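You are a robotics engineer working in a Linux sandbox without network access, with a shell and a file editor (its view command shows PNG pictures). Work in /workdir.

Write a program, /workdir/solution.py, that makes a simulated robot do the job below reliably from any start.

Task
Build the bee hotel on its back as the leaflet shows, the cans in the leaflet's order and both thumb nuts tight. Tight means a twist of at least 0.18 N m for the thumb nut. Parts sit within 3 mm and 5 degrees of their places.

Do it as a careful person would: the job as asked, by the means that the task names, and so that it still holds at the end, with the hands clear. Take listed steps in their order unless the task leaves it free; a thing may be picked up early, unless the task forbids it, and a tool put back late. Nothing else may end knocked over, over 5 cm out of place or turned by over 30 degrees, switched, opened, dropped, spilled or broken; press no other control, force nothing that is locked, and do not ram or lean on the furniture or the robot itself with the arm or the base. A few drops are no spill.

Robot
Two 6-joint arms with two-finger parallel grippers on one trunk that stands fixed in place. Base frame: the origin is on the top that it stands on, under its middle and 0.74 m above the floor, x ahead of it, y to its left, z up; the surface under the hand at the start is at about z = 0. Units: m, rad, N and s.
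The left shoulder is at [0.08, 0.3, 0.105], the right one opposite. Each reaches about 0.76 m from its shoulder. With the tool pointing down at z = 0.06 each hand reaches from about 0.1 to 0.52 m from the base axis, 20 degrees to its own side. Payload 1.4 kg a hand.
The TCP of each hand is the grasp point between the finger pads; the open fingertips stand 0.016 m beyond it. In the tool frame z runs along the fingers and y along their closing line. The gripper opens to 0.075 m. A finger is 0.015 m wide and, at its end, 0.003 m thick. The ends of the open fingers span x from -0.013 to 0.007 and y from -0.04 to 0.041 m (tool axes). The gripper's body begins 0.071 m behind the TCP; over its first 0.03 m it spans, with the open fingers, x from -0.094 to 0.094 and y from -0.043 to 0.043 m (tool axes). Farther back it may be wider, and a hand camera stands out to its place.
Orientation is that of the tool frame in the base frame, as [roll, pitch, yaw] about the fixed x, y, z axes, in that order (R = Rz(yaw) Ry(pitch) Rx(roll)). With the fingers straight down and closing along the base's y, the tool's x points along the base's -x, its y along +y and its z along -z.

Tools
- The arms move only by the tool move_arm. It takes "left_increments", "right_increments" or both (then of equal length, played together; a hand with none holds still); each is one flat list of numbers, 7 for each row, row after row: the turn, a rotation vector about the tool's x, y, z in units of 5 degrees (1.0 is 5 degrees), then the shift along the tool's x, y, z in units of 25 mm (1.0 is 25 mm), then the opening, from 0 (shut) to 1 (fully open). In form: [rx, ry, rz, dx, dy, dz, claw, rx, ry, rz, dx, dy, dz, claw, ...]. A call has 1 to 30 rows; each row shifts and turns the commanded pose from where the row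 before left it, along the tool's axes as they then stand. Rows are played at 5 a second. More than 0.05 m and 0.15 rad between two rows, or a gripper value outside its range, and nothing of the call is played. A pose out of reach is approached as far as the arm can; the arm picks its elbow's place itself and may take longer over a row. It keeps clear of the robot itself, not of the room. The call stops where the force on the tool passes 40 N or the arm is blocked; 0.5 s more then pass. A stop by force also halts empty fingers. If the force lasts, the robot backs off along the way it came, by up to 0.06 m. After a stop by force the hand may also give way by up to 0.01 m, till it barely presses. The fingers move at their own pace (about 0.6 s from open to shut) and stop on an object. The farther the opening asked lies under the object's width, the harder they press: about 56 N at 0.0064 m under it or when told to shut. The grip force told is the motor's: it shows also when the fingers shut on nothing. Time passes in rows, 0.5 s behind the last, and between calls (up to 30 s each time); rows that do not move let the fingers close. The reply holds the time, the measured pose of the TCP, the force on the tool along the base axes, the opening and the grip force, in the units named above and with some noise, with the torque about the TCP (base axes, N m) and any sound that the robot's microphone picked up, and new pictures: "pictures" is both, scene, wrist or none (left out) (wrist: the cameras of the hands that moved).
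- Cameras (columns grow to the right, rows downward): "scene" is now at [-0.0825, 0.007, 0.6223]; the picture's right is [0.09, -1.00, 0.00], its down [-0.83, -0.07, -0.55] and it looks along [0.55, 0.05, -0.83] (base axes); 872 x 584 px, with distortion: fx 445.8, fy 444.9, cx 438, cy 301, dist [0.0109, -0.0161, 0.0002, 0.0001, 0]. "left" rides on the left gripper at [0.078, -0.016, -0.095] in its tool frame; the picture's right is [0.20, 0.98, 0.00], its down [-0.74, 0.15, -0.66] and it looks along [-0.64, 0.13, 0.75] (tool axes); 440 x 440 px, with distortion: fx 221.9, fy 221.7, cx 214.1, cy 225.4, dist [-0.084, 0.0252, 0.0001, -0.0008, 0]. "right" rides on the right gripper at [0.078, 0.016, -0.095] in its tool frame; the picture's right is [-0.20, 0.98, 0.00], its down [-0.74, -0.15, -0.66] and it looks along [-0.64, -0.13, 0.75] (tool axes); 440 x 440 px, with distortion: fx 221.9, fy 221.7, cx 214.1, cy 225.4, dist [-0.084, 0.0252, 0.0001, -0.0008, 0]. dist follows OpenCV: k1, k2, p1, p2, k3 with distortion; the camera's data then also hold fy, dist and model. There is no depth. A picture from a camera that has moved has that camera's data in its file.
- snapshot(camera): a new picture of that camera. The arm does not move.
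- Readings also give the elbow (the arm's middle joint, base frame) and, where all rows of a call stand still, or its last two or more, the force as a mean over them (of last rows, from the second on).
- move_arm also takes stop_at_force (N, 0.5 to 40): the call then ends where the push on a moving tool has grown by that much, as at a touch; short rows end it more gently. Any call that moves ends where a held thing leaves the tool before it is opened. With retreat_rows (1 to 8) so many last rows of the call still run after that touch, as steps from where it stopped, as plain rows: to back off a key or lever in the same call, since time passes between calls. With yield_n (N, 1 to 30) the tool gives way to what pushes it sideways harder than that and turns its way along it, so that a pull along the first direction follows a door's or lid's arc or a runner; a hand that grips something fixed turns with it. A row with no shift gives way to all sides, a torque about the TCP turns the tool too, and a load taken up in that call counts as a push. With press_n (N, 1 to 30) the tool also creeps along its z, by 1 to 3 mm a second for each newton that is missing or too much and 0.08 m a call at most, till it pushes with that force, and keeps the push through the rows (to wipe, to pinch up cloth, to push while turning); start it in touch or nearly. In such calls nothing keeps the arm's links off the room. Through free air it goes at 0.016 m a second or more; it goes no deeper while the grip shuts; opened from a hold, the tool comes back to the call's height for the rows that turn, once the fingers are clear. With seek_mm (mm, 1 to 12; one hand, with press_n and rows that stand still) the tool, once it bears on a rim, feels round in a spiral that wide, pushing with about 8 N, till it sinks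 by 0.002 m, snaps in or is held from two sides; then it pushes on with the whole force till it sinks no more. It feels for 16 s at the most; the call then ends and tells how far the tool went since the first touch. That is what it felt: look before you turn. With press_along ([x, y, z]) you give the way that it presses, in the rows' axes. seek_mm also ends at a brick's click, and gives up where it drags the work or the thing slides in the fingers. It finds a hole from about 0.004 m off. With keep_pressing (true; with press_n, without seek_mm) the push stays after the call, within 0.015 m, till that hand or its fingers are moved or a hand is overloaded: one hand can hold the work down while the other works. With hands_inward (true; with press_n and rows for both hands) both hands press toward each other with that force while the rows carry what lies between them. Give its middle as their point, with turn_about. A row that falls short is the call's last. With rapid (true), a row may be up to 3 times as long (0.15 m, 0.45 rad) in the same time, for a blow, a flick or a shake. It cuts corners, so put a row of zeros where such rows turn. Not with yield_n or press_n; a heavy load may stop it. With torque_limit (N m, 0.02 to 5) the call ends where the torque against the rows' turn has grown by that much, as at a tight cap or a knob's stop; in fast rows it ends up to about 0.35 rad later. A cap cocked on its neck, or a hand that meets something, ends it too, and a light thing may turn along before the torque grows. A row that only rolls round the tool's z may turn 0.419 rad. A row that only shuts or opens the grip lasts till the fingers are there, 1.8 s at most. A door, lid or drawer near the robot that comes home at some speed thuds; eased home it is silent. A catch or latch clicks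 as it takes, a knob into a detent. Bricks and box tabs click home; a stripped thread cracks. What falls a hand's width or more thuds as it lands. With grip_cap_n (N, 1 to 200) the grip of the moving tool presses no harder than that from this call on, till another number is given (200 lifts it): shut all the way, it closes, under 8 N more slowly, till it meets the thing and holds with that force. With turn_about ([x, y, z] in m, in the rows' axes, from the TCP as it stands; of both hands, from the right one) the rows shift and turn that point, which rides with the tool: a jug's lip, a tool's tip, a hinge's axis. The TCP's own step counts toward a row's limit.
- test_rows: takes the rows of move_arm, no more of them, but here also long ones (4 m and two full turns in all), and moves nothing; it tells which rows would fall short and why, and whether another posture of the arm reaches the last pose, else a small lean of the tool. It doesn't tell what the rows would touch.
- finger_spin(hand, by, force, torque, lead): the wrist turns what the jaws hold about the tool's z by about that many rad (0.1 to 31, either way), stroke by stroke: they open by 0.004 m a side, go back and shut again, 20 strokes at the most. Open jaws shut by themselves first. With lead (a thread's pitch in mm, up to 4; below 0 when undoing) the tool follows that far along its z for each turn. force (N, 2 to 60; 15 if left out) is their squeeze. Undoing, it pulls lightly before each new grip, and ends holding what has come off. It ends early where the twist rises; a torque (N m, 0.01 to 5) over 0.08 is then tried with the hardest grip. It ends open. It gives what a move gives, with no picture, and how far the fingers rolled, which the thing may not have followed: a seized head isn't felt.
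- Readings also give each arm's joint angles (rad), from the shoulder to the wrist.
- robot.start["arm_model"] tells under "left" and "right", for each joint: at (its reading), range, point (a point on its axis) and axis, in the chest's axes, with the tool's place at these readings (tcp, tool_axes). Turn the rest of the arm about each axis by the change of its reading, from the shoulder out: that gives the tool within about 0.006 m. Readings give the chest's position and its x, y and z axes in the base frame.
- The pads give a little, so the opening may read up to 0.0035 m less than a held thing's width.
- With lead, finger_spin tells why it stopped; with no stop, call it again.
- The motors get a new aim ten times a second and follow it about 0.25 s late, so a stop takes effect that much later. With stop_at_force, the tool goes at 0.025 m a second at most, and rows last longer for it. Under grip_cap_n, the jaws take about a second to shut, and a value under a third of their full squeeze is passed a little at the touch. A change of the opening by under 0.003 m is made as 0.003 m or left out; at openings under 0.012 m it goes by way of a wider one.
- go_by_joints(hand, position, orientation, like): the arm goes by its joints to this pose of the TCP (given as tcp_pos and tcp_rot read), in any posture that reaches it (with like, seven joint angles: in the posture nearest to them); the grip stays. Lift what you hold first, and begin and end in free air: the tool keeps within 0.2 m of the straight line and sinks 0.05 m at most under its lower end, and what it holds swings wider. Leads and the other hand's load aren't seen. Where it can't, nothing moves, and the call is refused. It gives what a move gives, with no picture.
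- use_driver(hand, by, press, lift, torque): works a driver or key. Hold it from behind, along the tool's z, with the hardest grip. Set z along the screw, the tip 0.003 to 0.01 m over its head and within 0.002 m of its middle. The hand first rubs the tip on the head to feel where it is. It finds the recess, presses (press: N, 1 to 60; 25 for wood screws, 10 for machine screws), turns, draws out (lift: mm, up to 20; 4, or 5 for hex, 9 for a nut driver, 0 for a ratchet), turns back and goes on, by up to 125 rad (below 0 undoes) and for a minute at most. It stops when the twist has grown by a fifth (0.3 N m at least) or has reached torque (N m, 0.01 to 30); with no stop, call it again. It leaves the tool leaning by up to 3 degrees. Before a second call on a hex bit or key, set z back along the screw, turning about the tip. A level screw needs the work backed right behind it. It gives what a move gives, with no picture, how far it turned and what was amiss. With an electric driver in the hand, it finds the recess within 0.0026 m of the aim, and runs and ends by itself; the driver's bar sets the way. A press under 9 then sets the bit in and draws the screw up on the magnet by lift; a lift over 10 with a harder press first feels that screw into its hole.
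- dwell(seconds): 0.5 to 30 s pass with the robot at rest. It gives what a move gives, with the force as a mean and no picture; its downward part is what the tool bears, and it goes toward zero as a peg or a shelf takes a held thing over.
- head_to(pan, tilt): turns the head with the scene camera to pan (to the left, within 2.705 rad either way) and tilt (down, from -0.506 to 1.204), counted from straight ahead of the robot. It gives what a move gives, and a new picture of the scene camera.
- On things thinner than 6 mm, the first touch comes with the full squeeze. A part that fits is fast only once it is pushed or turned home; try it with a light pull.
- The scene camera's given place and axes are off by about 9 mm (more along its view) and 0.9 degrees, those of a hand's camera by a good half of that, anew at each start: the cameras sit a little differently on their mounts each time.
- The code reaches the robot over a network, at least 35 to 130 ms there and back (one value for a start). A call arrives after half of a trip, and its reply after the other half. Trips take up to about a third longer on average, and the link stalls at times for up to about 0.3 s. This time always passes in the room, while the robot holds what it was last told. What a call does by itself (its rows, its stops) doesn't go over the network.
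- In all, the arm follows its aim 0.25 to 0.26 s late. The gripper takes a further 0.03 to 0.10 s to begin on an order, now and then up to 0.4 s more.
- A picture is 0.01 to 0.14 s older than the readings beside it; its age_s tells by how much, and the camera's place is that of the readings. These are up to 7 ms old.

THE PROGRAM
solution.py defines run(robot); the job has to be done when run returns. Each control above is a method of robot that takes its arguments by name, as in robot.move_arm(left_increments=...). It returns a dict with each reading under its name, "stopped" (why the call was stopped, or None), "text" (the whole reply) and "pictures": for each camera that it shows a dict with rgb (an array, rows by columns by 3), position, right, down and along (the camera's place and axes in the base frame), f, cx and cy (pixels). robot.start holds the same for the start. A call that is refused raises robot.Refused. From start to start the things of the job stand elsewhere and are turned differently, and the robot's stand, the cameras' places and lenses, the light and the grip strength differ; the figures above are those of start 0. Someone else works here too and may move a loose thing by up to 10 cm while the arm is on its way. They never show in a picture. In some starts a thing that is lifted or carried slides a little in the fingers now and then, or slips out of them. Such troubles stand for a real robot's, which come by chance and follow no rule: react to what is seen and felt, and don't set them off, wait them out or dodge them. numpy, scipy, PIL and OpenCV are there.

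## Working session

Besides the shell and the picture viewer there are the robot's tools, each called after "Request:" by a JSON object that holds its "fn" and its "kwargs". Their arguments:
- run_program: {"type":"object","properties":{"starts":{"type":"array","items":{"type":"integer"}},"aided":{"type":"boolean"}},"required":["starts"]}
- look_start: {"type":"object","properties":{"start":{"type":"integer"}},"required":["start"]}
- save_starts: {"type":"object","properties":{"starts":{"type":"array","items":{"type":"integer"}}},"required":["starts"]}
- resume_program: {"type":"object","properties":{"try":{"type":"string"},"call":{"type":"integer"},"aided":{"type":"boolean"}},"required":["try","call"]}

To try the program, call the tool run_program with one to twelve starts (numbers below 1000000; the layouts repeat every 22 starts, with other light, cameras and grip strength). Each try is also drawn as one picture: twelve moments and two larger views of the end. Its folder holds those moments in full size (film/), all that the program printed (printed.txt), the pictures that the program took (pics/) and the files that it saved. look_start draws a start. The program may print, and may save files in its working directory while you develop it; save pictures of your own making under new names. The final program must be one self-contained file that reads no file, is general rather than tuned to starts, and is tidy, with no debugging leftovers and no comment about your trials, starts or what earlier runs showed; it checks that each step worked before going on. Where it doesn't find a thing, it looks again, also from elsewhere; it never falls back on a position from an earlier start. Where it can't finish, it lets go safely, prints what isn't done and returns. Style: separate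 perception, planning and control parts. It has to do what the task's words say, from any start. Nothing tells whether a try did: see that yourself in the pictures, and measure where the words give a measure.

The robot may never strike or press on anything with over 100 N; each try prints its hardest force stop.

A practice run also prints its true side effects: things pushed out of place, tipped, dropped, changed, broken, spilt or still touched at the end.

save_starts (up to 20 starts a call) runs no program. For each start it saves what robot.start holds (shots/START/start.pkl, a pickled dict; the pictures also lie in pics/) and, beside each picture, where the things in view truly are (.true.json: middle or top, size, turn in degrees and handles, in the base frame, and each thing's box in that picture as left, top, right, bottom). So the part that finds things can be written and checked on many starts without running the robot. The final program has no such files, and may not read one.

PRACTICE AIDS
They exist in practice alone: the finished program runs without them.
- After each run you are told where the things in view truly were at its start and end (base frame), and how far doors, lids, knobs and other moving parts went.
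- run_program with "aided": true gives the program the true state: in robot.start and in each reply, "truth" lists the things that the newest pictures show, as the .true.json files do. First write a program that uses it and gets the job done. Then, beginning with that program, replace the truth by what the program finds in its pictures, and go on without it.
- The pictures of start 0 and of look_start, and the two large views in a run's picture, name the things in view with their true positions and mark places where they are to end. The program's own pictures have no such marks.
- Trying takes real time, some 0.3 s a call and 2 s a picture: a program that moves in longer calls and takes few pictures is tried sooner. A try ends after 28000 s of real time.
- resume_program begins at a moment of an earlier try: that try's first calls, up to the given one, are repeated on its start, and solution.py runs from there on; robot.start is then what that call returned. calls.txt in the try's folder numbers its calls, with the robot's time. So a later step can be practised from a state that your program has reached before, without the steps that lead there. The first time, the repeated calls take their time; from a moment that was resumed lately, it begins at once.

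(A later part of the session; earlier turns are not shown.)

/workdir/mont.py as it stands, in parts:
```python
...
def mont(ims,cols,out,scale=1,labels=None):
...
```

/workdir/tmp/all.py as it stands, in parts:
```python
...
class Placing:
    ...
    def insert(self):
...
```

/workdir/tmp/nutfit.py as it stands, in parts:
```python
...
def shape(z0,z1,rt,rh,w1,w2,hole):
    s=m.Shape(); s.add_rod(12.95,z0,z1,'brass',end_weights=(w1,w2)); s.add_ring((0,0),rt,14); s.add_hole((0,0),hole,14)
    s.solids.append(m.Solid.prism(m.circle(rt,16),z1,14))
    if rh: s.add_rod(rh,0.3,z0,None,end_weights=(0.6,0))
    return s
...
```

Request:
{"fn": "run_program", "kwargs": {"starts": [3,5,8,11,16,20]}}

```text
start 3: the program ran to its end; ended at 2733 s after 1732 calls; force stops 0; side effects: none; picture: runs/048_start3/film.png
truly, at the start (base frame, m): bee hotel frame middle [0.375, 0.11, 0.039], turned -90.0 degrees; divider board middle [0.426, 0.362, 0.031], turned -95.0 degrees; divider board middle [0.478, 0.358, 0.031], turned -95.0 degrees; cane block middle [0.317, 0.327, 0.031], turned -110.0 degrees; bamboo cane middle [0.284, -0.035, 0.042], turned -87.0 degrees; bamboo cane middle [0.326, -0.033, 0.042], turned -87.0 degrees; bamboo cane middle [0.286, -0.079, 0.042], turned -87.0 degrees; bamboo cane middle [0.328, -0.077, 0.042], turned -87.0 degrees; bamboo cane middle [0.288, -0.123, 0.042], turned -87.0 degrees; bamboo cane middle [0.33, -0.121, 0.042], turned -87.0 degrees; bamboo cane middle [0.29, -0.167, 0.042], turned -87.0 degrees; bamboo cane middle [0.332, -0.165, 0.042], turned -87.0 degrees; nesting can middle [0.144, 0.164, 0.036], turned 65.0 degrees; nesting can middle [0.176, 0.486, 0.036], turned -36.0 degrees; drilled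 log middle [0.205, -0.197, 0.027], turned -29.0 degrees; drilled cork middle [0.227, -0.036, 0.023], turned -86.0 degrees
truly, at the end (base frame, m): bee hotel frame middle [0.374, 0.11, 0.039], turned -90.0 degrees; divider board middle [0.385, 0.11, 0.033], turned 90.0 degrees; divider board middle [0.319, 0.11, 0.033], turned 90.0 degrees; cane block middle [0.353, 0.11, 0.041], turned 90.0 degrees; bamboo cane middle [0.339, 0.131, 0.068], turned -45.0 degrees; bamboo cane middle [0.366, 0.047, 0.068], turned -75.0 degrees; bamboo cane middle [0.368, 0.088, 0.068], turned -60.0 degrees; bamboo cane middle [0.367, 0.173, 0.068], turned -60.0 degrees; bamboo cane middle [0.366, 0.131, 0.068], turned -61.0 degrees; bamboo cane middle [0.34, 0.089, 0.068], turned -76.0 degrees; bamboo cane middle [0.34, 0.047, 0.068], turned -60.0 degrees; bamboo cane middle [0.34, 0.173, 0.068], turned -40.0 degrees; nesting can middle [0.288, 0.166, 0.046], turned -177.0 degrees; nesting can middle [0.287, 0.109, 0.046], turned 144.0 degrees; nesting can middle [0.288, 0.054, 0.046], turned 41.0 degrees; drilled log middle [0.42, 0.11, 0.053], turned 92.0 degrees
calls 1732 clock 2732.8 real 2449 cpu 485

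start 5: the program ran to its end; ended at 1752 s after 1117 calls; force stops 0; side effects: none; picture: runs/048_start5/film.png
truly, at the start (base frame, m): bee hotel frame middle [0.374, 0.122, 0.039], turned -90.0 degrees; divider board middle [0.418, 0.4, 0.031], turned -91.0 degrees; divider board middle [0.47, 0.399, 0.031], turned -91.0 degrees; cane block middle [0.35, 0.359, 0.031], turned -88.0 degrees; bamboo cane middle [0.265, -0.047, 0.042], turned -80.0 degrees; bamboo cane middle [0.306, -0.04, 0.042], turned -80.0 degrees; bamboo cane middle [0.273, -0.09, 0.042], turned -80.0 degrees; bamboo cane middle [0.314, -0.083, 0.042], turned -80.0 degrees; bamboo cane middle [0.28, -0.134, 0.042], turned -80.0 degrees; bamboo cane middle [0.322, -0.126, 0.042], turned -80.0 degrees; bamboo cane middle [0.288, -0.177, 0.042], turned -80.0 degrees; bamboo cane middle [0.329, -0.17, 0.042], turned -80.0 degrees; nesting can middle [0.163, 0.083, 0.036], turned 88.0 degrees; nesting can middle [0.19, 0.476, 0.036], turned -58.0 degrees; nesting can middle [0.216, 0.293, 0.036], turned 125.0 degrees; drilled log middle [0.279, -0.301, 0.027], turned -87.0 degrees
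truly, at the end (base frame, m): bee hotel frame middle [0.373, 0.122, 0.039], turned -90.0 degrees; divider board middle [0.385, 0.123, 0.033], turned 90.0 degrees; divider board middle [0.319, 0.122, 0.033], turned 90.0 degrees; cane block middle [0.352, 0.121, 0.041], turned 90.0 degrees; bamboo cane middle [0.365, 0.142, 0.068], turned -45.0 degrees; bamboo cane middle [0.338, 0.184, 0.068], turned -45.0 degrees; bamboo cane middle [0.365, 0.1, 0.068], turned -45.0 degrees; bamboo cane middle [0.365, 0.057, 0.068], turned -76.0 degrees; bamboo cane middle [0.366, 0.184, 0.068], turned -30.0 degrees; bamboo cane middle [0.339, 0.141, 0.068], turned -45.0 degrees; bamboo cane middle [0.338, 0.059, 0.068], turned -60.0 degrees; bamboo cane middle [0.338, 0.099, 0.068], turned -45.0 degrees; nesting can middle [0.288, 0.178, 0.046], turned 132.0 degrees; nesting can middle [0.287, 0.121, 0.046], turned 142.0 degrees; nesting can middle [0.286, 0.066, 0.046], turned -11.0 degrees; drilled log middle [0.42, 0.122, 0.053], turned -54.0 degrees
calls 1117 clock 1752.2 real 1520 cpu 248

start 8: the program ran to its end; ended at 1914 s after 1320 calls; force stops 0; side effects: none; picture: runs/048_start8/film.png
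truly, at the start (base frame, m): bee hotel frame middle [0.357, 0.326, 0.039], turned 86.0 degrees; divider board middle [0.425, 0.588, 0.031], turned -92.0 degrees; divider board middle [0.477, 0.586, 0.031], turned -92.0 degrees; cane block middle [0.331, 0.542, 0.031], turned 111.0 degrees; bamboo cane middle [0.255, 0.146, 0.042], turned -90.0 degrees; bamboo cane middle [0.297, 0.146, 0.042], turned -90.0 degrees; bamboo cane middle [0.255, 0.102, 0.042], turned -90.0 degrees; bamboo cane middle [0.297, 0.102, 0.042], turned -90.0 degrees; bamboo cane middle [0.255, 0.058, 0.042], turned -90.0 degrees; bamboo cane middle [0.297, 0.058, 0.042], turned -90.0 degrees; bamboo cane middle [0.255, 0.014, 0.042], turned -90.0 degrees; bamboo cane middle [0.297, 0.014, 0.042], turned -90.0 degrees; nesting can middle [0.336, 0.728, 0.036], turned 27.0 degrees; nesting can middle [0.124, 0.702, 0.036], turned -18.0 degrees; nesting can middle [0.078, 0.49, 0.036], turned 113.0 degrees; drilled log middle [0.371, 0.106, 0.027], turned -106.0 degrees
truly, at the end (base frame, m): bee hotel frame middle [0.357, 0.326, 0.039], turned 86.0 degrees; divider board middle [0.345, 0.326, 0.033], turned -94.0 degrees; cane block middle [0.378, 0.325, 0.041], turned 86.0 degrees; bamboo cane middle [0.365, 0.346, 0.068], turned -49.0 degrees; bamboo cane middle [0.368, 0.389, 0.068], turned -64.0 degrees; bamboo cane middle [0.394, 0.387, 0.068], turned -34.0 degrees; bamboo cane middle [0.359, 0.263, 0.068], turned -49.0 degrees; bamboo cane middle [0.386, 0.261, 0.068], turned -34.0 degrees; bamboo cane middle [0.393, 0.345, 0.068], turned -34.0 degrees; bamboo cane middle [0.362, 0.305, 0.068], turned -34.0 degrees; bamboo cane middle [0.389, 0.303, 0.068], turned -34.0 degrees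; nesting can middle [0.441, 0.264, 0.046], turned -29.0 degrees; nesting can middle [0.443, 0.32, 0.046], turned -36.0 degrees; nesting can middle [0.446, 0.375, 0.046], turned 65.0 degrees; drilled log middle [0.312, 0.329, 0.053], turned -39.0 degrees; drilled cork middle [0.319, 0.275, 0.049], turned -30.0 degrees
stuck 1320 the work does not get on ['1 x thumb nut to place']
calls 1320 clock 1914.4 real 1838 cpu 353

start 11: the program ran to its end; ended at 6659 s after 3732 calls; force stops 0; side effects: none; picture: runs/048_start11/film.png
truly, at the start (base frame, m): bee hotel frame middle [0.316, 0.143, 0.039], turned -93.0 degrees; divider board middle [0.427, 0.415, 0.031], turned -99.0 degrees; divider board middle [0.478, 0.407, 0.031], turned -99.0 degrees; cane block middle [0.309, 0.437, 0.031], turned 99.0 degrees; bamboo cane middle [0.203, -0.019, 0.042], turned -116.0 degrees; bamboo cane middle [0.241, -0.037, 0.042], turned -116.0 degrees; bamboo cane middle [0.184, -0.059, 0.042], turned -116.0 degrees; bamboo cane middle [0.221, -0.077, 0.042], turned -116.0 degrees; bamboo cane middle [0.164, -0.098, 0.042], turned -116.0 degrees; bamboo cane middle [0.202, -0.116, 0.042], turned -116.0 degrees; bamboo cane middle [0.145, -0.138, 0.042], turned -116.0 degrees; bamboo cane middle [0.183, -0.156, 0.042], turned -116.0 degrees; nesting can middle [0.237, 0.297, 0.036], turned 14.0 degrees; nesting can middle [0.151, 0.388, 0.036], turned 110.0 degrees; nesting can middle [0.059, 0.442, 0.036], turned 5.0 degrees; drilled log middle [0.313, -0.011, 0.027], turned 170.0 degrees
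truly, at the end (base frame, m): bee hotel frame middle [0.316, 0.143, 0.039], turned -93.0 degrees; divider board middle [0.262, 0.147, 0.033], turned 87.0 degrees; cane block middle [0.295, 0.144, 0.041], turned 87.0 degrees; bamboo cane middle [0.311, 0.206, 0.068], turned -63.0 degrees; bamboo cane middle [0.285, 0.208, 0.068], turned -78.0 degrees; bamboo cane middle [0.309, 0.165, 0.068], turned -78.0 degrees; bamboo cane middle [0.279, 0.124, 0.068], turned -78.0 degrees; bamboo cane middle [0.304, 0.08, 0.068], turned -78.0 degrees; bamboo cane middle [0.306, 0.123, 0.068], turned -48.0 degrees; bamboo cane middle [0.278, 0.082, 0.068], turned -80.0 degrees; bamboo cane middle [0.282, 0.166, 0.068], turned -78.0 degrees; nesting can middle [0.233, 0.204, 0.046], turned 99.0 degrees; nesting can middle [0.229, 0.148, 0.046], turned 160.0 degrees; nesting can middle [0.227, 0.093, 0.046], turned 36.0 degrees; drilled log middle [0.362, 0.141, 0.053], turned -179.0 degrees; drilled cork middle [0.354, 0.195, 0.049], turned 82.0 degrees
stuck 3731 the work does not get on ['2 x thumb nut to place']
calls 3732 clock 6658.4 real 5666 cpu 1025

start 16: the program ran to its end; ended at 2902 s after 1778 calls; force stops 0; side effects: none; picture: runs/048_start16/film.png
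truly, at the start (base frame, m): bee hotel frame middle [0.375, 0.16, 0.039], turned -90.0 degrees; divider board middle [0.442, 0.43, 0.031], turned -88.0 degrees; divider board middle [0.494, 0.432, 0.031], turned -88.0 degrees; cane block middle [0.312, 0.351, 0.031], turned -26.0 degrees; bamboo cane middle [0.304, 0.018, 0.042], turned -99.0 degrees; bamboo cane middle [0.346, 0.011, 0.042], turned -99.0 degrees; bamboo cane middle [0.297, -0.026, 0.042], turned -99.0 degrees; bamboo cane middle [0.339, -0.032, 0.042], turned -99.0 degrees; bamboo cane middle [0.291, -0.069, 0.042], turned -99.0 degrees; bamboo cane middle [0.332, -0.076, 0.042], turned -99.0 degrees; bamboo cane middle [0.284, -0.112, 0.042], turned -99.0 degrees; bamboo cane middle [0.325, -0.119, 0.042], turned -99.0 degrees; nesting can middle [0.159, 0.212, 0.036], turned 86.0 degrees; nesting can middle [0.211, 0.529, 0.036], turned 147.0 degrees; drilled log middle [0.137, 0.116, 0.027], turned 178.0 degrees; drilled cork middle [0.275, -0.27, 0.023], turned 174.0 degrees
truly, at the end (base frame, m): bee hotel frame middle [0.373, 0.161, 0.039], turned -89.0 degrees; divider board middle [0.319, 0.16, 0.033], turned 91.0 degrees; cane block middle [0.352, 0.16, 0.041], turned -89.0 degrees; bamboo cane middle [0.364, 0.224, 0.068], turned -59.0 degrees; bamboo cane middle [0.337, 0.223, 0.068], turned -59.0 degrees; bamboo cane middle [0.338, 0.181, 0.068], turned -59.0 degrees; bamboo cane middle [0.366, 0.139, 0.068], turned -75.0 degrees; bamboo cane middle [0.367, 0.097, 0.068], turned -75.0 degrees; bamboo cane middle [0.365, 0.181, 0.068], turned -60.0 degrees; bamboo cane middle [0.338, 0.138, 0.068], turned -78.0 degrees; bamboo cane middle [0.339, 0.097, 0.068], turned -74.0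 degrees; nesting can middle [0.286, 0.217, 0.046], turned -3.0 degrees; nesting can middle [0.287, 0.16, 0.046], turned -113.0 degrees; nesting can middle [0.288, 0.104, 0.046], turned -157.0 degrees; drilled log middle [0.419, 0.161, 0.053], turned -137.0 degrees; drilled cork middle [0.409, 0.108, 0.049], turned 129.0 degrees
stuck 1778 the work does not get on ['1 x thumb nut to place']
calls 1778 clock 2901.7 real 2618 cpu 545

start 20: the program ran to its end; ended at 1529 s after 991 calls; force stops 0; side effects: none; picture: runs/048_start20/film.png
truly, at the start (base frame, m): bee hotel frame middle [0.254, 0.148, 0.039], turned -83.0 degrees; divider board middle [0.437, 0.351, 0.031], turned -100.0 degrees; divider board middle [0.488, 0.342, 0.031], turned -100.0 degrees; cane block middle [0.353, 0.383, 0.031], turned 87.0 degrees; bamboo cane middle [0.323, -0.07, 0.042], turned -85.0 degrees; bamboo cane middle [0.365, -0.066, 0.042], turned -85.0 degrees; bamboo cane middle [0.327, -0.114, 0.042], turned -85.0 degrees; bamboo cane middle [0.369, -0.11, 0.042], turned -85.0 degrees; bamboo cane middle [0.331, -0.158, 0.042], turned -85.0 degrees; bamboo cane middle [0.373, -0.154, 0.042], turned -85.0 degrees; bamboo cane middle [0.334, -0.201, 0.042], turned -85.0 degrees; bamboo cane middle [0.376, -0.198, 0.042], turned -85.0 degrees; nesting can middle [0.444, 0.175, 0.036], turned 147.0 degrees; nesting can middle [0.336, 0.577, 0.036], turned -164.0 degrees; drilled log middle [0.352, -0.322, 0.027], turned -159.0 degrees; drilled cork middle [0.595, -0.109, 0.023], turned -10.0 degrees
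truly, at the end (base frame, m): bee hotel frame middle [0.255, 0.147, 0.039], turned -83.0 degrees; divider board middle [0.267, 0.148, 0.033], turned 97.0 degrees; divider board middle [0.2, 0.141, 0.033], turned 97.0 degrees; cane block middle [0.233, 0.145, 0.041], turned -83.0 degrees; bamboo cane middle [0.212, 0.206, 0.068], turned -54.0 degrees; bamboo cane middle [0.239, 0.209, 0.068], turned -54.0 degrees; bamboo cane middle [0.227, 0.081, 0.068], turned -83.0 degrees; bamboo cane middle [0.243, 0.168, 0.068], turned -53.0 degrees; bamboo cane middle [0.253, 0.084, 0.068], turned -42.0 degrees; bamboo cane middle [0.222, 0.123, 0.068], turned -23.0 degrees; bamboo cane middle [0.218, 0.165, 0.068], turned -38.0 degrees; bamboo cane middle [0.248, 0.126, 0.068], turned -38.0 degrees; nesting can middle [0.162, 0.193, 0.046], turned -177.0 degrees; nesting can middle [0.169, 0.137, 0.046], turned -37.0 degrees; nesting can middle [0.175, 0.084, 0.046], turned 21.0 degrees; drilled log middle [0.3, 0.152, 0.053], turned -96.0 degrees
calls 991 clock 1528.5 real 1332 cpu 197
```

```bash
cd /workdir; for s in 8 16 11; do echo "=== $s"; python3 lg.py 048_start$s -s -q | cut -c1-420 | tail -n 22 | head -c 5000; done
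```

```text
=== 8
930 thumb nut left 3.48 adopt thumb nut (151.2 -40.2 0.0 y0.0 l0.0) merit 0.32 SETBACK the thumb nut has moved 
939 thumb nut left 4.65 on 2.03 2.59 pull 0.29 6.60 B5.0/5.0 on -4.78 0.26 B-6.7/-6.7 on 2.58 1.28 pull 0.18 6.71 B5.0/5.0 SETBACK the thumb nut does not go in on 2.51 0.32 pull 0.42 6.69 B5.2/5.2 on 2.95 1.19 pull 0.73 7.11 B6.0/6.0 on 2.62 0.97 pull 0.79 5.92 B4.8/4.8 SETBACK the thumb nut does not go in D2.0 T 
1014 thumb nut left 4.40 adopt thumb nut (150.4 139.3 0.0 y-0.0 l0.0) merit 0.37 SETBACK the thumb nut has moved 
1023 thumb nut right 3.10 relay adopt thumb nut (150.4 139.4 0.0 y-0.0 l0.0) merit 0.38 SETBACK the thumb nut has moved 
1033 thumb nut right 3.76 relay adopt thumb nut (150.4 139.4 0.0 y-0.0 l0.0) merit 0.37 SETBACK the thumb nut has moved 
1042 thumb nut right 4.31 relay adopt thumb nut (150.4 139.4 0.0 y-0.0 l0.0) merit 0.37 SETBACK the thumb nut has moved 
1051 thumb nut right 5.62 relay adopt thumb nut (150.3 139.4 0.0 y-0.0 l0.0) merit 0.37 SETBACK the thumb nut has moved 
1060 thumb nut left 6.20 SETBACK dropped on purpose thumb nut (167.4 138.6 46.6 y4.6 l1.2) SETBACK the thumb nut has slipped out adopt thumb nut (155.2 132.9 0.0 y-0.0 l0.0) merit 0.37 trace 5 nut 0.80/0.61 (154.3 134.4 -1.6 y-130.5 l11.7) nut 0.79/0.61 (154.2 133.9 -1.4 y0.4 l10.3) nut 0.79/0.61 (154.3 134.0 -1.4 y0.3 l10.0) 
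1099 thumb nut right 6.05 relay SETBACK there is no room round the thumb nut 
1104 thumb nut right 7.59 relay D0.4 F 
1129 thumb nut right 6.22 relay adopt thumb nut (169.9 -98.8 0.0 y0.0 l0.0) merit 0.28 SETBACK the thumb nut has moved 
1140 thumb nut right 7.14 relay D-0.3 F 
1164 thumb nut right 6.74 relay adopt thumb nut (129.3 1.5 0.0 y-0.0 l0.0) merit 0.44 SETBACK the thumb nut has moved 
1173 thumb nut right 8.18 relay adopt thumb nut (129.4 1.4 0.0 y-0.0 l0.0) merit 0.42 SETBACK the thumb nut has moved 
1184 thumb nut left 8.61 adopt thumb nut (129.4 1.4 0.0 y-0.0 l0.0) merit 0.44 SETBACK the thumb nut has moved 
1194 thumb nut left 9.40 adopt thumb nut (129.4 1.4 0.0 y-0.0 l0.0) merit 0.44 SETBACK the thumb nut has moved 
1203 thumb nut right 9.67 relay D-1.4 T 
1226 thumb nut left 9.36 adopt thumb nut (267.9 -80.7 0.0 y0.0 l0.0) merit 0.22 SETBACK the thumb nut has moved 
1237 thumb nut right 9.85 relay D-0.6 T 
1259 thumb nut right 9.36 relay D0.1 T 
1280 thumb nut right 9.36 relay D-1.3 T 
1310 thumb nut right 9.73 relay adopt thumb nut (267.6 -80.5 0.0 y-0.0 l0.0) merit 0.28 SETBACK the thumb nut has moved SETBACK stuck the work does not get on
=== 16
1358 thumb nut left 3.01 adopt thumb nut (103.9 -130.6 0.0 y0.0 l0.0) merit 0.33 SETBACK the thumb nut has moved 
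1367 thumb nut left 3.49 adopt thumb nut (103.9 -130.5 0.0 y0.0 l0.0) merit 0.32 SETBACK the thumb nut has moved 
1376 thumb nut left 4.66 adopt thumb nut (103.8 -130.4 0.0 y0.0 l0.0) merit 0.33 SETBACK the thumb nut has moved 
1385 thumb nut right 4.95 relay STOP('stopped in row 7 (right hand): the held thing left the tool; the comm) SETBACK the thumb nut has slipped out adopt thumb nut (119.8 -124.4 0.0 y0.0 l0.0) merit 0.23 trace 5 nut 0.83/0.66 (120.1 -124.1 -1.2 y-0.3 l5.0) nut 0.83/0.66 (119.5 -123.8 -0.6 y-139.1 l7.4) nut 0.83/0.66 (120.3 -124.2 -1.2 y-0.3 l3.9) 
1423 thumb nut left 6.38 on 1.58 1.42 pull 1.51 5.35 B5.0/5.0 on 1.26 0.44 pull 1.54 3.77 B3.4/3.4 on 1.16 0.96 pull 1.61 5.61 B5.3/5.3 SETBACK the thumb nut does not go in on 2.58 0.26 pull 1.98 6.26 B6.3/6.3 on 1.81 1.23 pull 2.09 3.62 B3.8/3.8 on 1.55 0.65 pull 1.77 4.59 B4.5/4.5 SETBACK the thumb nut does not go in D1.8 F 
1516 thumb nut right 5.89 relay D-0.2 T 
1541 thumb nut right 5.73 relay adopt thumb nut (169.4 -119.2 0.0 y0.0 l0.0) merit 0.28 SETBACK the thumb nut has moved 
1550 thumb nut right 6.65 relay adopt thumb nut (169.4 -119.2 0.0 y0.0 l0.0) merit 0.26 SETBACK the thumb nut has moved 
1561 thumb nut right 7.51 relay D-0.1 T 
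1581 thumb nut left 4.69 adopt thumb nut (129.8 -79.3 0.0 y0.0 l0.0) merit 0.33 SETBACK the thumb nut has moved 
1593 thumb nut right 7.52 relay D-0.8 T 
1616 thumb nut right 7.48 relay STOP('stopped in row 12 (right hand): the held thing left the tool; the com) SETBACK the thumb nut has slipped out adopt thumb nut (174.3 -143.1 0.0 y0.0 l0.0) merit 0.13 trace 5 nut 0.87/0.67 (174.1 -141.9 -0.7 y112.8 l12.3) nut 0.88/0.67 (174.7 -142.4 -1.6 y0.6 l9.4) nut 0.89/0.66 (174.7 -142.5 -1.6 y0.4 l9.3) 
1653 thumb nut right 8.21 relay D0.8 T 
1676 thumb nut left 6.65 adopt thumb nut (150.0 -19.0 0.0 y0.0 l0.0) merit 0.40 SETBACK the thumb nut has moved 
1689 thumb nut right 8.05 relay adopt thumb nut (150.1 -18.9 0.0 y0.0 l0.0) merit 0.40 SETBACK the thumb nut has moved 
1701 thumb nut left 10.11 adopt thumb nut (150.1 -18.8 0.0 y0.0 l0.0) merit 0.41 SETBACK the thumb nut has moved 
1710 thumb nut right 10.47 adopt thumb nut (150.0 -18.7 0.0 y0.0 l0.0) merit 0.39 SETBACK the thumb nut has moved 
1719 thumb nut left 10.90 adopt thumb nut (150.1 -18.7 0.0 y0.0 l0.0) merit 0.40 SETBACK the thumb nut has moved 
1728 thumb nut right 11.36 relay D-0.3 T 
1750 thumb nut right 8.79 relay adopt thumb nut (169.5 -137.5 0.0 y0.0 l0.0) merit 0.22 SETBACK the thumb nut has moved 
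1761 thumb nut right 11.17 relay adopt thumb nut (169.6 -137.5 0.0 y0.0 l0.0) merit 0.22 SETBACK the thumb nut has moved 
1770 thumb nut left 11.80 adopt thumb nut (169.5 -137.5 0.0 y0.0 l0.0) merit 0.21 SETBACK the thumb nut has moved SETBACK stuck the work does not get on
=== 11
82 divider on its side left 4.76 SETBACK the fingers have missed the divider on its side adopt divider on its side (88.9 742.3 0.0 y-0.8 l0.0) merit 0.11 trace 1 side 0.78/0.62 (189.8 718.2 9.3 y0.7 l41.1) divider 0.58/0.66 (87.3 728.1 6.1 y89.5 l49.0) divider 0.56/0.66 (39.6 725.1 9.0 y-90.4 l49.1) trace 1 divider 0.58/0.63 (85.1 736.4 -0.4 y89.7 l49.4) end 0.43/0.80 (105.2 728.7 4.3 y-3.0 l2.3) side 0.78/0.42 (183.
121 divider left 20.02 cramped SETBACK the fingers have missed the divider adopt divider on its side (53.4 752.0 0.0 y179.7 l0.0) merit 0.17 trace 1 side 0.70/0.61 (172.8 710.0 16.2 y-0.9 l41.0) divider 0.68/0.58 (-117.1 501.7 -0.6 y179.6 l4.4) side 0.65/0.58 (-135.6 495.3 -0.6 y-90.5 l3.8) trace 1 divider 0.60/0.65 (89.4 724.5 9.2 y-90.4 l49.0) side 0.85/0.61 (211.1 710.5 15.4 y-0.8 l41.2) divider 0.52/0.65 (57.5 73
161 divider left 22.81 cramped SETBACK the fingers have missed the divider adopt divider on its side (88.1 742.1 0.0 y-0.1 l0.0) merit 0.15 trace 1 divider 0.63/0.58 (-116.4 527.1 1.1 y-0.4 l2.9) divider 0.57/0.56 (-116.4 539.7 -1.0 y-0.4 l3.3) side 0.89/0.56 (205.2 713.6 15.3 y0.9 l41.3) 
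185 divider left 6.50 adopt divider (-117.7 339.0 0.0 y-0.3 l0.0) merit 0.00 SETBACK the divider has moved 
192 divider left 8.16 SETBACK the divider has moved adopt divider (275.5 405.6 0.0 y-169.6 l0.0) merit 0.16 trace 3 divider 0.69/0.54 (476.5 291.4 9.2 y164.2 l42.5) divider 0.48/0.58 (451.5 294.4 15.3 y172.6 l7.1) divider 0.57/0.48 (277.5 421.3 0.2 y-171.7 l6.1) 
215 divider left 24.29 cramped adopt divider (462.4 274.6 0.0 y164.1 l0.0) merit 0.10 SETBACK the divider has moved 
220 divider left 13.87 SETBACK the divider does not go in with this grip D1.1 T 
282 block left 0.93 STOP('stopped in row 4 (left hand): the held thing left the tool; the comma) SETBACK the block has slipped out adopt block (298.3 431.8 0.0 y10.6 l0.0) merit 0.36 trace 3 block 0.83/0.75 (298.4 432.0 -0.1 y10.7 l0.3) block 0.83/0.75 (298.4 432.0 -0.1 y10.7 l0.3) block 0.83/0.75 (298.4 432.0 -0.1 y10.7 l0.3) 
582 yellow can left 5.00 SETBACK dropped on purpose yellow can (183.3 385.9 30.7 y-24.8 l5.1) SETBACK the yellow can has slipped out adopt yellow can on its side (228.4 419.3 0.0 y27.2 l0.0) merit 0.70 trace 3 side 0.87/0.84 (227.7 420.3 -1.3 y26.5 l2.2) side 0.87/0.84 (227.9 419.9 -1.3 y26.5 l1.1) side 0.87/0.84 (228.0 419.6 -1.4 y26.5 l0.6) 
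612 yellow can on its side left 8.89 relay D-1.0 T 
695 red can left 4.06 SETBACK dropped on purpose red can (158.1 456.3 51.6 y-58.7 l8.5) SETBACK the red can has slipped out trace 3 side 0.63/0.68 (199.8 529.5 -8.3 y49.6 l2.8) side 0.63/0.68 (199.1 530.3 -8.2 y49.8 l5.3) side 0.63/0.68 (201.6 529.1 -8.6 y49.6 l1.0) 
725 red can on its side left 9.17 relay D-0.3 T[-0.0 -0.0 -0.4 -3.4 -1.4 -0.1] 
773 red can right 4.82 D0.9 TT cans 0.77 2.32 0.93 
812 yellow can right 10.05 D-0.3 TT cans 2.40 0.87 0.50 
856 blue can left 7.17 D1.0 TT cans 0.96 0.91 0.58 
919 cork left 0.00 STOP('stopped in row 4 (left hand): the held thing left the tool; the comma) SETBACK the cork has slipped out adopt cork on its side (434.2 257.5 0.0 y-24.9 l0.0) merit 0.25 trace 5 side 0.73/0.62 (433.9 257.3 0.3 y-25.2 l1.4) side 0.73/0.62 (434.2 257.2 -0.0 y-25.5 l2.6) side 0.73/0.61 (433.7 257.4 0.5 y-24.9 l1.0) 
953 cork on its side left 14.81 relay D-1.5 T 
975 cork on its side right 5.84 D1.7 T[-0.0 -0.0 0.4 6.3 -0.6 2.0] 
1005 cork left 0.50 adopt cork (110.3 127.1 0.0 y-0.0 l0.0) merit 0.42 SETBACK the cork has moved 
1072 roof left 1.45 SETBACK dropped on purpose roof (406.3 135.7 93.4 y-3.6 l0.6) SETBACK the roof has slipped out trace 5 roof 0.81/0.75 (434.9 93.4 31.4 y0.0 l46.8) roof 0.81/0.75 (434.9 93.4 31.4 y0.0 l46.8) roof 0.48/0.42 (387.4 48.4 -4.3 y-80.5 l7.5) 
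1109 roof right 17.16 cramped D1.1 T 
1164 thumb nut left 4.41 SETBACK dropped on purpose thumb nut (411.1 118.2 114.0 y99.9 l1.6) SETBACK the thumb nut has slipped out trace 5 nut 0.39/0.35 (285.7 114.8 112.1 y-19.8 l33.1) nut 0.45/0.32 (298.2 119.6 98.5 y-3.7 l45.1) side 0.47/0.32 (298.3 186.0 99.0 y150.1 l11.4) SETBACK a thumb nut is not to be found trace 5 nut 0.48/0.35 (300.3 154.2 100.4 y-179.5 l40.0) nut 0.37/0.41 (278.0 108.2 109.4 y115.7 l30.2) 
```

```bash
cd /workdir && for s in 8 16; do echo "=== $s"; python3 lg.py 048_start$s -s -q | grep -n "thumb nut" | head -n 8 | cut -c1-520; done; python3 lg.py 048_start8 1014 1034 "see .*nut|sightings" | cut -c1-200
```

```text
=== 8
13:759 thumb nut left 0.38 on 1.53 0.54 pull 1.46 0.84 TTT 
14:786 thumb nut left 0.07 SETBACK dropped on purpose thumb nut (222.0 207.9 64.4 y9.8 l4.2) SETBACK the thumb nut has slipped out adopt thumb nut (226.6 180.2 0.0 y-0.0 l0.0) merit 0.26 trace 5 nut 0.78/0.62 (225.0 180.6 -0.7 y-9.1 l14.4) nut 0.79/0.61 (225.5 180.7 -0.8 y-54.9 l11.5) nut 0.78/0.60 (225.5 180.9 -0.8 y0.2 l11.3) 
15:822 thumb nut left 5.37 on 1.93 0.56 pull 2.09 6.01 B6.2/6.2 on 2.56 1.13 pull 2.76 5.87 B6.7/6.7 on 2.37 1.19 pull 2.63 6.76 B7.5/7.5 SETBACK the thumb nut does not go in on 2.49 0.97 pull 2.87 6.48 B7.5/7.5 on -2.88 0.15 pull -3.09 6.73 B1.8/1.8 on 2.70 0.47 pull 2.62 6.77 B7.5/7.5 SETBACK the thumb nut does not go in D2.8 F 
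16:912 thumb nut left 1.66 adopt thumb nut (151.4 -40.3 0.0 y0.0 l0.0) merit 0.33 SETBACK the thumb nut has moved 
17:921 thumb nut left 2.41 adopt thumb nut (151.3 -40.2 0.0 y0.0 l0.0) merit 0.32 SETBACK the thumb nut has moved 
18:930 thumb nut left 3.48 adopt thumb nut (151.2 -40.2 0.0 y0.0 l0.0) merit 0.32 SETBACK the thumb nut has moved 
19:939 thumb nut left 4.65 on 2.03 2.59 pull 0.29 6.60 B5.0/5.0 on -4.78 0.26 B-6.7/-6.7 on 2.58 1.28 pull 0.18 6.71 B5.0/5.0 SETBACK the thumb nut does not go in on 2.51 0.32 pull 0.42 6.69 B5.2/5.2 on 2.95 1.19 pull 0.73 7.11 B6.0/6.0 on 2.62 0.97 pull 0.79 5.92 B4.8/4.8 SETBACK the thumb nut does not go in D2.0 T 
20:1014 thumb nut left 4.40 adopt thumb nut (150.4 139.3 0.0 y-0.0 l0.0) merit 0.37 SETBACK the thumb nut has moved 
=== 16
24:1227 thumb nut left 2.76 on 1.32 0.08 pull 1.25 0.38 TTT 
25:1256 thumb nut left 0.38 call move_arm {'left_increments': 11} {'heard': 'thud'} [-2.8, 1.6, -1.4] [-0.04, 0.0, 0.01] 0.0346 SETBACK dropped on purpose thumb nut (436.1 56.0 146.6 y49.6 l7.4) SETBACK the thumb nut has slipped out adopt thumb nut on its head (515.8 -40.9 0.0 y0.0 l0.0) merit 0.21 trace 5 nut 0.84/0.64 (514.0 -40.3 -1.8 y0.5 l10.3) nut 0.84/0.64 (513.3 -40.5 -1.3 y0.4 l11.1) nut 0.84/0.64 (514.1 -40.2 -1.9 y0.6 l10.0) 
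26:1289 thumb nut right 7.98 relay adopt thumb nut (512.1 -41.2 0.0 y0.0 l0.0) merit 0.24 SETBACK the thumb nut has moved 
27:1300 thumb nut left 3.34 adopt thumb nut (511.9 -41.2 0.0 y-0.0 l0.0) merit 0.23 SETBACK the thumb nut has moved 
28:1310 thumb nut right 5.95 adopt thumb nut (510.8 -41.2 0.0 y0.0 l0.0) merit 0.21 SETBACK the thumb nut has moved 
29:1316 thumb nut right 5.83 relay STOP('stopped in row 30 (right hand): the held thing left the tool; the com) SETBACK the thumb nut has slipped out adopt thumb nut (157.9 -130.8 0.0 y0.0 l0.0) merit 0.20 trace 5 nut 0.86/0.64 (157.8 -131.5 -1.6 y0.3 l5.5) nut 0.86/0.64 (157.8 -131.5 -1.6 y0.3 l5.4) nut 0.86/0.64 (157.8 -131.5 -1.6 y0.3 l5.5) 
30:1351 thumb nut left 2.16 adopt thumb nut (104.1 -130.7 0.0 y0.0 l0.0) merit 0.34 SETBACK the thumb nut has moved 
31:1358 thumb nut left 3.01 adopt thumb nut (103.9 -130.6 0.0 y0.0 l0.0) merit 0.33 SETBACK the thumb nut has moved 

1014 plan thumb nut left 4.40 direct 
1017 see left thumb nut 0.42 s2 n48 [0.00 -0.02 0.05 | 0.5 0.3 -0.1] 
1017 see left thumb nut 0.50 s0 n48 [0.06 -0.03 0.00 | 0.0 1.6 -0.2] loose 1 
1017 see left thumb nut 0.50 s0 n48 [0.01 -0.00 0.00 | 0.0 1.6 -0.2] loose 3 
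1017 pick thumb nut left [False] (149.7 140.1 0.0 y-89.9 l0.0) pitch 0.00 
1018 sightings left thumb nut 0.92/0.48@151,140 0.50/0.49@151,140 0.48/0.48@151,140 
1022 sightings scene thumb nut 0.89/0.73@150,139 0.58/0.74@150,139 0.53/0.73@150,139 
1022 adopt thumb nut (150.4 139.3 0.0 y-0.0 l0.0) merit 0.37 
1022 SETBACK the thumb nut has moved 
1023 see scene thumb nut 0.74 s0 n50 [-0.00 0.00 -0.00 | 0.0 0.0 0.0] 
1023 plan thumb nut right 3.10 relay 
1027 see right thumb nut 0.37 s0 n49 [-0.01 0.00 -0.00 | -0.2 -0.1 0.0] 
1027 see right thumb nut 0.47 s0 n49 [0.03 0.00 0.00 | 0.1 0.8 0.3] loose 1 
1027 see right thumb nut 0.47 s0 n49 [-0.03 0.01 -0.00 | 0.1 0.8 0.3] loose 3 
1027 pick thumb nut right [False] (150.4 139.4 0.0 y-0.0 l0.0) pitch 6.00 
1028 sightings right thumb nut 0.94/0.46@150,140 0.51/0.46@150,140 0.46/0.45@149,137 
1032 sightings scene thumb nut 0.89/0.74@150,139 0.56/0.75@150,139 0.52/0.74@150,139 
1032 adopt thumb nut (150.4 139.4 0.0 y-0.0 l0.0) merit 0.38 
1032 SETBACK the thumb nut has moved 
1033 see scene thumb nut 0.74 s0 n50 [-0.00 0.00 -0.00 | 0.1 0.1 0.0] 
1033 plan thumb nut right 3.76 relay
```

```bash
cd /workdir && cat crop.py mont.py; ls runs/048_start8/ov | awk -F_ '$1>=755 && $1<=1030' | tr '\n' ' '; ls runs/048_start8/pics | tail -5; python3 lg.py 048_start8 759 770 "see .*nut" | cut -c1-200
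```

```text
"python3 crop.py cols x0 y0 x1 y1 scale files..."
import sys,cv2; from mont import mont
c,x0,y0,x1,y1=map(int,sys.argv[1:6]); fs=sys.argv[7:]
mont([cv2.imread(f)[y0:y1,x0:x1] for f in fs],c,'/workdir/tmp/a.png',float(sys.argv[6]),[f.split('/')[1][4:]+' '+f.split('/')[-1][:-4] for f in fs])
import sys,cv2,numpy as np
def mont(ims,cols,out,scale=1,labels=None):
    r=[]
    for i,im in enumerate(ims):
        if isinstance(im,str):
            lab=im.split('/')[-1][:-4]; im=cv2.imread(im)
        else: lab=labels[i] if labels else str(i)
        if scale!=1: im=cv2.resize(im,None,fx=scale,fy=scale,interpolation=cv2.INTER_CUBIC if scale>1 else cv2.INTER_AREA)
        im=im.copy(); cv2.putText(im,lab,(4,16),0,0.55,(255,0,255),1,cv2.LINE_AA); r.append(im)
    h=max(i.shape[0] for i in r);w=max(i.shape[1] for i in r)
    r=[cv2.copyMakeBorder(i,0,h-i.shape[0],0,w-i.shape[1],0) for i in r]
    while len(r)%cols: r.append(r[0]*0)
    cv2.imwrite(out,np.vstack([np.hstack(r[i:i+cols]) for i in range(0,len(r),cols)]))
if __name__=='__main__': mont(sys.argv[4:],int(sys.argv[2]),sys.argv[1],float(sys.argv[3]))
1002_scene.jpg 1005_left.jpg 1007_left.jpg 1013_left.jpg 1014_scene.jpg 1017_left.jpg 1022_scene.jpg 1023_scene.jpg 1027_right.jpg 758_left.jpg 759_scene.jpg 763_left.jpg 766_left.jpg 771_left.jpg 774_left.jpg 776_left.jpg 785_left.jpg 786_scene.jpg 789_left.jpg 791_left.jpg 796_left.jpg 802_scene.jpg 805_scene.jpg 807_scene.jpg 809_scene.jpg 811_left.jpg 813_left.jpg 817_right.jpg 819_right.jpg 822_t0left.jpg 822_t1left.jpg 822_t2right.jpg 822_t3right.jpg 822_t4scene.jpg 826_left.jpg 828_left.jpg 833_left.jpg 835_left.jpg 837_left.jpg 846_scene.jpg 847_left.jpg 856_scene.jpg 857_left.jpg 866_scene.jpg 869_left.jpg 871_left.jpg 879_scene.jpg 880_left.jpg 889_scene.jpg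 890_left.jpg 898_scene.jpg 902_left.jpg 905_left.jpg 911_left.jpg 912_scene.jpg 915_left.jpg 920_scene.jpg 921_scene.jpg 924_left.jpg 929_scene.jpg 930_scene.jpg 933_left.jpg 938_scene.jpg 939_scene.jpg 942_left.jpg 944_left.jpg 949_left.jpg 951_left.jpg 953_left.jpg 960_scene.jpg 961_left.jpg 968_scene.jpg 969_left.jpg 976_scene.jpg 979_left.jpg 981_left.jpg 988_scene.jpg 989_left.jpg 995_scene.jpg 996_left.jpg 989_left.png
996_scene.json
996_scene.png
997_left.json
997_left.png

759 see scene thumb nut 0.71 s1 n49 [-0.01 0.00 0.00 | 0.0 -0.1 0.2] 
759 see scene thumb nut 0.74 s0 n49 [0.00 0.01 -0.00 | 0.1 0.0 0.0] 
759 plan thumb nut left 0.38 direct 
763 see left thumb nut 0.62 s3 n48 [-0.10 -0.14 -0.04 | 0.6 -0.4 1.0] 
763 pick thumb nut left [True] (344.6 -97.1 0.6 y0.0 l0.0) pitch 0.00 
764 settle 0.85 -3.17 
765 settle 0.68 -0.05 
766 see left thumb nut 0.56 s2 n48 [-0.05 -0.07 -0.03 | 0.3 -0.3 0.4] 
766 see left thumb nut 0.75 s1 n48 [0.13 0.06 -0.00 | -0.3 -1.5 -1.6] loose 1 
766 see left thumb nut 0.76 s1 n48 [0.22 0.09 0.00 | -0.3 -1.5 -1.7] loose 3 
766 pick thumb nut left [True] (344.6 -97.1 0.6 y0.0 l0.0) pitch 0.00 
768 settle 0.81 -2.09 
769 call move_arm {'left_increments': 2, 'grip_cap_n': 200} {} [-0.4, 2.6, -0.2] [0.0, 0.01, 0.0] 0.0246 
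769 width 24.60
```

```bash
cd /workdir && ls runs/048_start8/pics | grep png | awk -F_ '$1>=760 && $1<=930' | tr '\n' ' '; cat > tmp/nutcrop.py <<'E'
import sys,cv2,numpy as np
sys.path.insert(0,'/workdir'); from mont import mont
ims=[];labs=[]
for f in sys.argv[1:]:
    im=cv2.imread(f); t=np.log(im.astype(float)+6); m=((t[...,1]-t[...,0]>0.6)&(t[...,2]-t[...,1]>0.1)&(t[...,2]-t[...,1]<0.45)).astype(np.float32)
    b=cv2.GaussianBlur(m,(0,0),12); yy,xx=np.mgrid[:im.shape[0],:im.shape[1]]; b*=np.exp(-((xx-220)**2+(yy-220)**2)/150**2)
    y,x=np.unravel_index(b.argmax(),b.shape); x=np.clip(x,45,395); y=np.clip(y,45,395)
    ims.append((255*(im[y-45:y+45,x-45:x+45]/255.)**.7).astype(np.uint8)); labs.append(f.split('/')[-1][:-4])
mont(ims,4,'/workdir/tmp/a.png',3.5,labs)
E
```

```text
761_scene.png 764_left.png 767_left.png 773_left.png 775_left.png 777_left.png 781_left.png 783_scene.png 784_left.png 787_left.png 794_left.png 795_scene.png 799_left.png 802_left.png 807_left.png 810_left.png 812_left.png 821_left.png 822_scene.png 825_left.png 827_left.png 832_left.png 838_scene.png 840_scene.png 841_scene.png 842_scene.png 843_scene.png 844_scene.png 845_scene.png 847_left.png 849_left.png 853_right.png 855_right.png 858_scene.png 862_left.png 864_left.png 869_left.png 871_left.png 873_left.png 882_scene.png 883_left.png 892_scene.png 893_left.png 902_scene.png 905_left.png 907_left.png 915_scene.png 916_left.png 925_scene.png 926_left.png 
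```

```bash
cd /workdir && P=runs/048_start8/pics; python3 tmp/nutcrop.py $P/799_left.png $P/802_left.png $P/807_left.png $P/825_left.png $P/847_left.png $P/849_left.png $P/853_right.png $P/855_right.png $P/862_left.png $P/864_left.png $P/869_left.png $P/873_left.png
```

```text
(no output)
```

View /workdir/tmp/a.png

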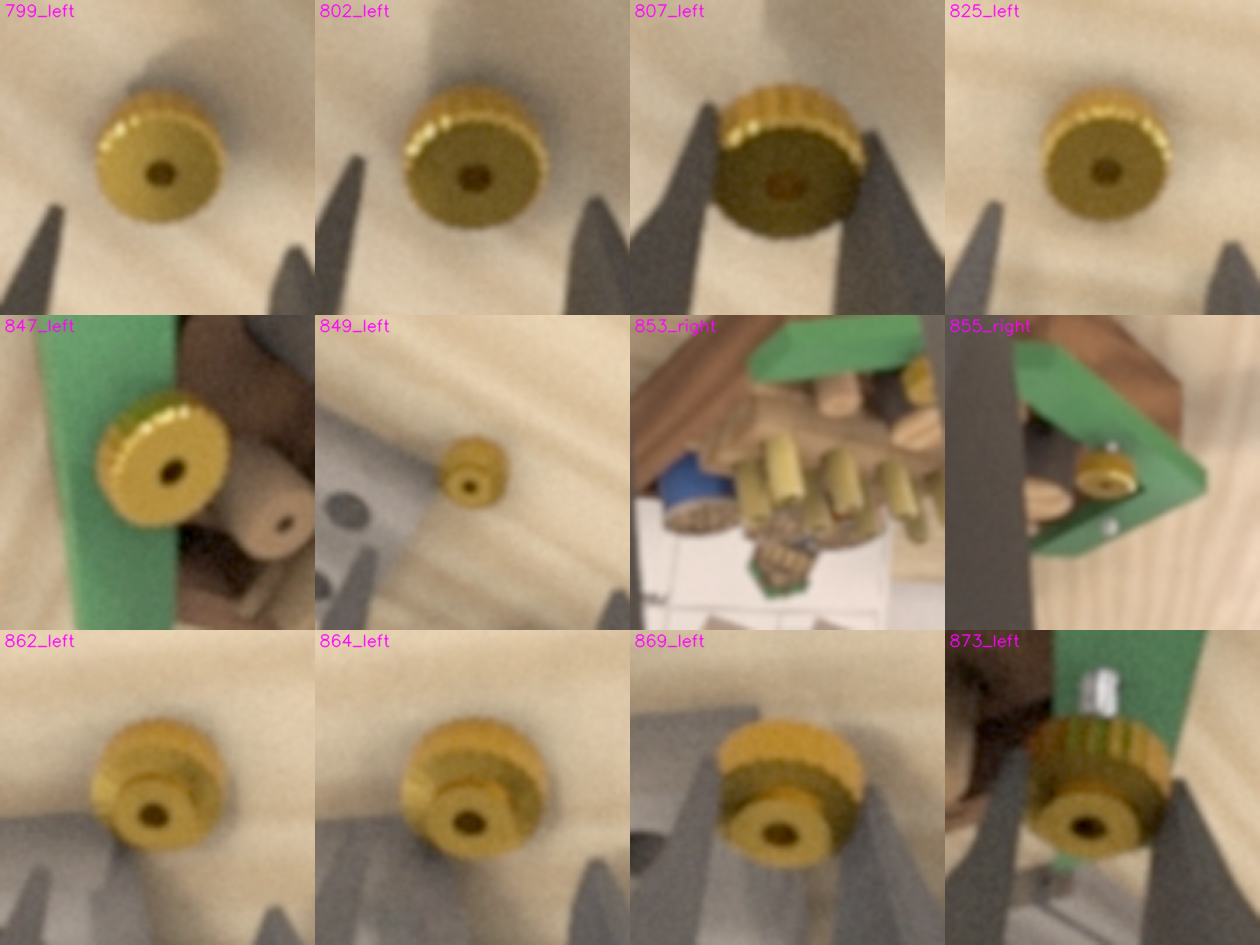

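```bash
cd /workdir && cat an48.py; ls runs/*/tr | head -150 | tr '\n' ' '; grep -l "trace.*nut\|trace.*head" runs/*/log.txt
```

```text
import sys,os,time,numpy as np,devrun
os.chdir('/workdir/tmp'); m=devrun.load(); 
def note(what,*a):
    if what=='trace': print('   ',len(a[0]),*['%s %.2f/%.2f %s'%(x.kind.name.split()[-1],x.colour,x.fit.score,devrun.ps(x.pose)) for x in a[1][:2]])
m.note=note
def load(f):
    w,ss=devrun.restore(f); out=[]
    for cam,d,toc,bl in ss:
        v=m.View.__new__(m.View); v.__dict__.update(d); v.camera=cam; v.image=d['rgb'].astype(np.float32); v.gradients={}; v.likenesses={}
        out.append(m.Search(v,m.inverse(toc),bl,2))
    return w,out
if __name__=='__main__':
  for c in sys.argv[2:]:
    w,ss=load(f'/workdir/runs/{sys.argv[1]}/tr/{c}.pkl'); part=(w.lost or [t for t in w.things if t.has_fallen])[0]
    t=time.time(); print(c,part.kind.name,devrun.ps(part.pose())); w.trace(ss,part,-0.05); print('    %.1f s'%(time.time()-t))
runs/033_start3/tr: 1053.pkl 1141.pkl 1230.pkl 381.pkl 782.pkl 869.pkl 957.pkl  runs/033_start7/tr: 1014.pkl 1108.pkl 1202.pkl 67.pkl 746.pkl 833.pkl 927.pkl  runs/033_start8/tr: 178.pkl 52.pkl 77.pkl 875.pkl  runs/033_start9/tr: 62.pkl 658.pkl  runs/034_start12/tr: 657.pkl  runs/034_start16/tr: 777.pkl  runs/034_start17/tr: 521.pkl 547.pkl  runs/034_start21/tr: 609.pkl  runs/034_start4/tr: 129.pkl 814.pkl  runs/035_start12/tr: 682.pkl 708.pkl 734.pkl 762.pkl 790.pkl 819.pkl 847.pkl 875.pkl 901.pkl 929.pkl 959.pkl 986.pkl  runs/036_start12/tr: 680.pkl 704.pkl 730.pkl 753.pkl 777.pkl  runs/040_start21/tr: 1036.pkl 1049.pkl 1123.pkl 965.pkl  runs/041_start21/tr: 974.pkl  runs/042_start21/tr: 1051.pkl 1125.pkl 1140.pkl 1156.pkl 1170.pkl 956.pkl 970.pkl  runs/045_start27/tr: 232.pkl 321.pkl 449.pkl  runs/045_start43/tr: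 1002.pkl 1051.pkl 709.pkl 790.pkl 811.pkl 860.pkl 873.pkl 919.pkl 940.pkl 989.pkl  runs/046_start46/tr: 400.pkl 609.pkl  runs/046_start47/tr: 581.pkl  runs/047_start0/tr: 108.pkl 122.pkl 188.pkl 52.pkl  runs/047_start1/tr: 108.pkl 130.pkl 150.pkl 253.pkl 557.pkl 58.pkl 88.pkl  runs/047_start10/tr: 63.pkl  runs/047_start15/tr: 111.pkl 127.pkl 142.pkl 157.pkl 66.pkl 80.pkl 95.pkl  runs/047_start2/tr: 129.pkl 149.pkl 172.pkl 195.pkl 215.pkl 234.pkl 255.pkl 289.pkl 301.pkl 321.pkl 342.pkl 356.pkl 387.pkl 393.pkl runs/033_start8/log.txt
runs/034_start12/log.txt
runs/034_start16/log.txt
runs/035_start12/log.txt
runs/036_start12/log.txt
runs/040_start21/log.txt
runs/041_start21/log.txt
runs/042_start21/log.txt
runs/045_start43/log.txt
runs/048_start11/log.txt
runs/048_start16/log.txt
runs/048_start3/log.txt
runs/048_start5/log.txt
runs/048_start8/log.txt
```

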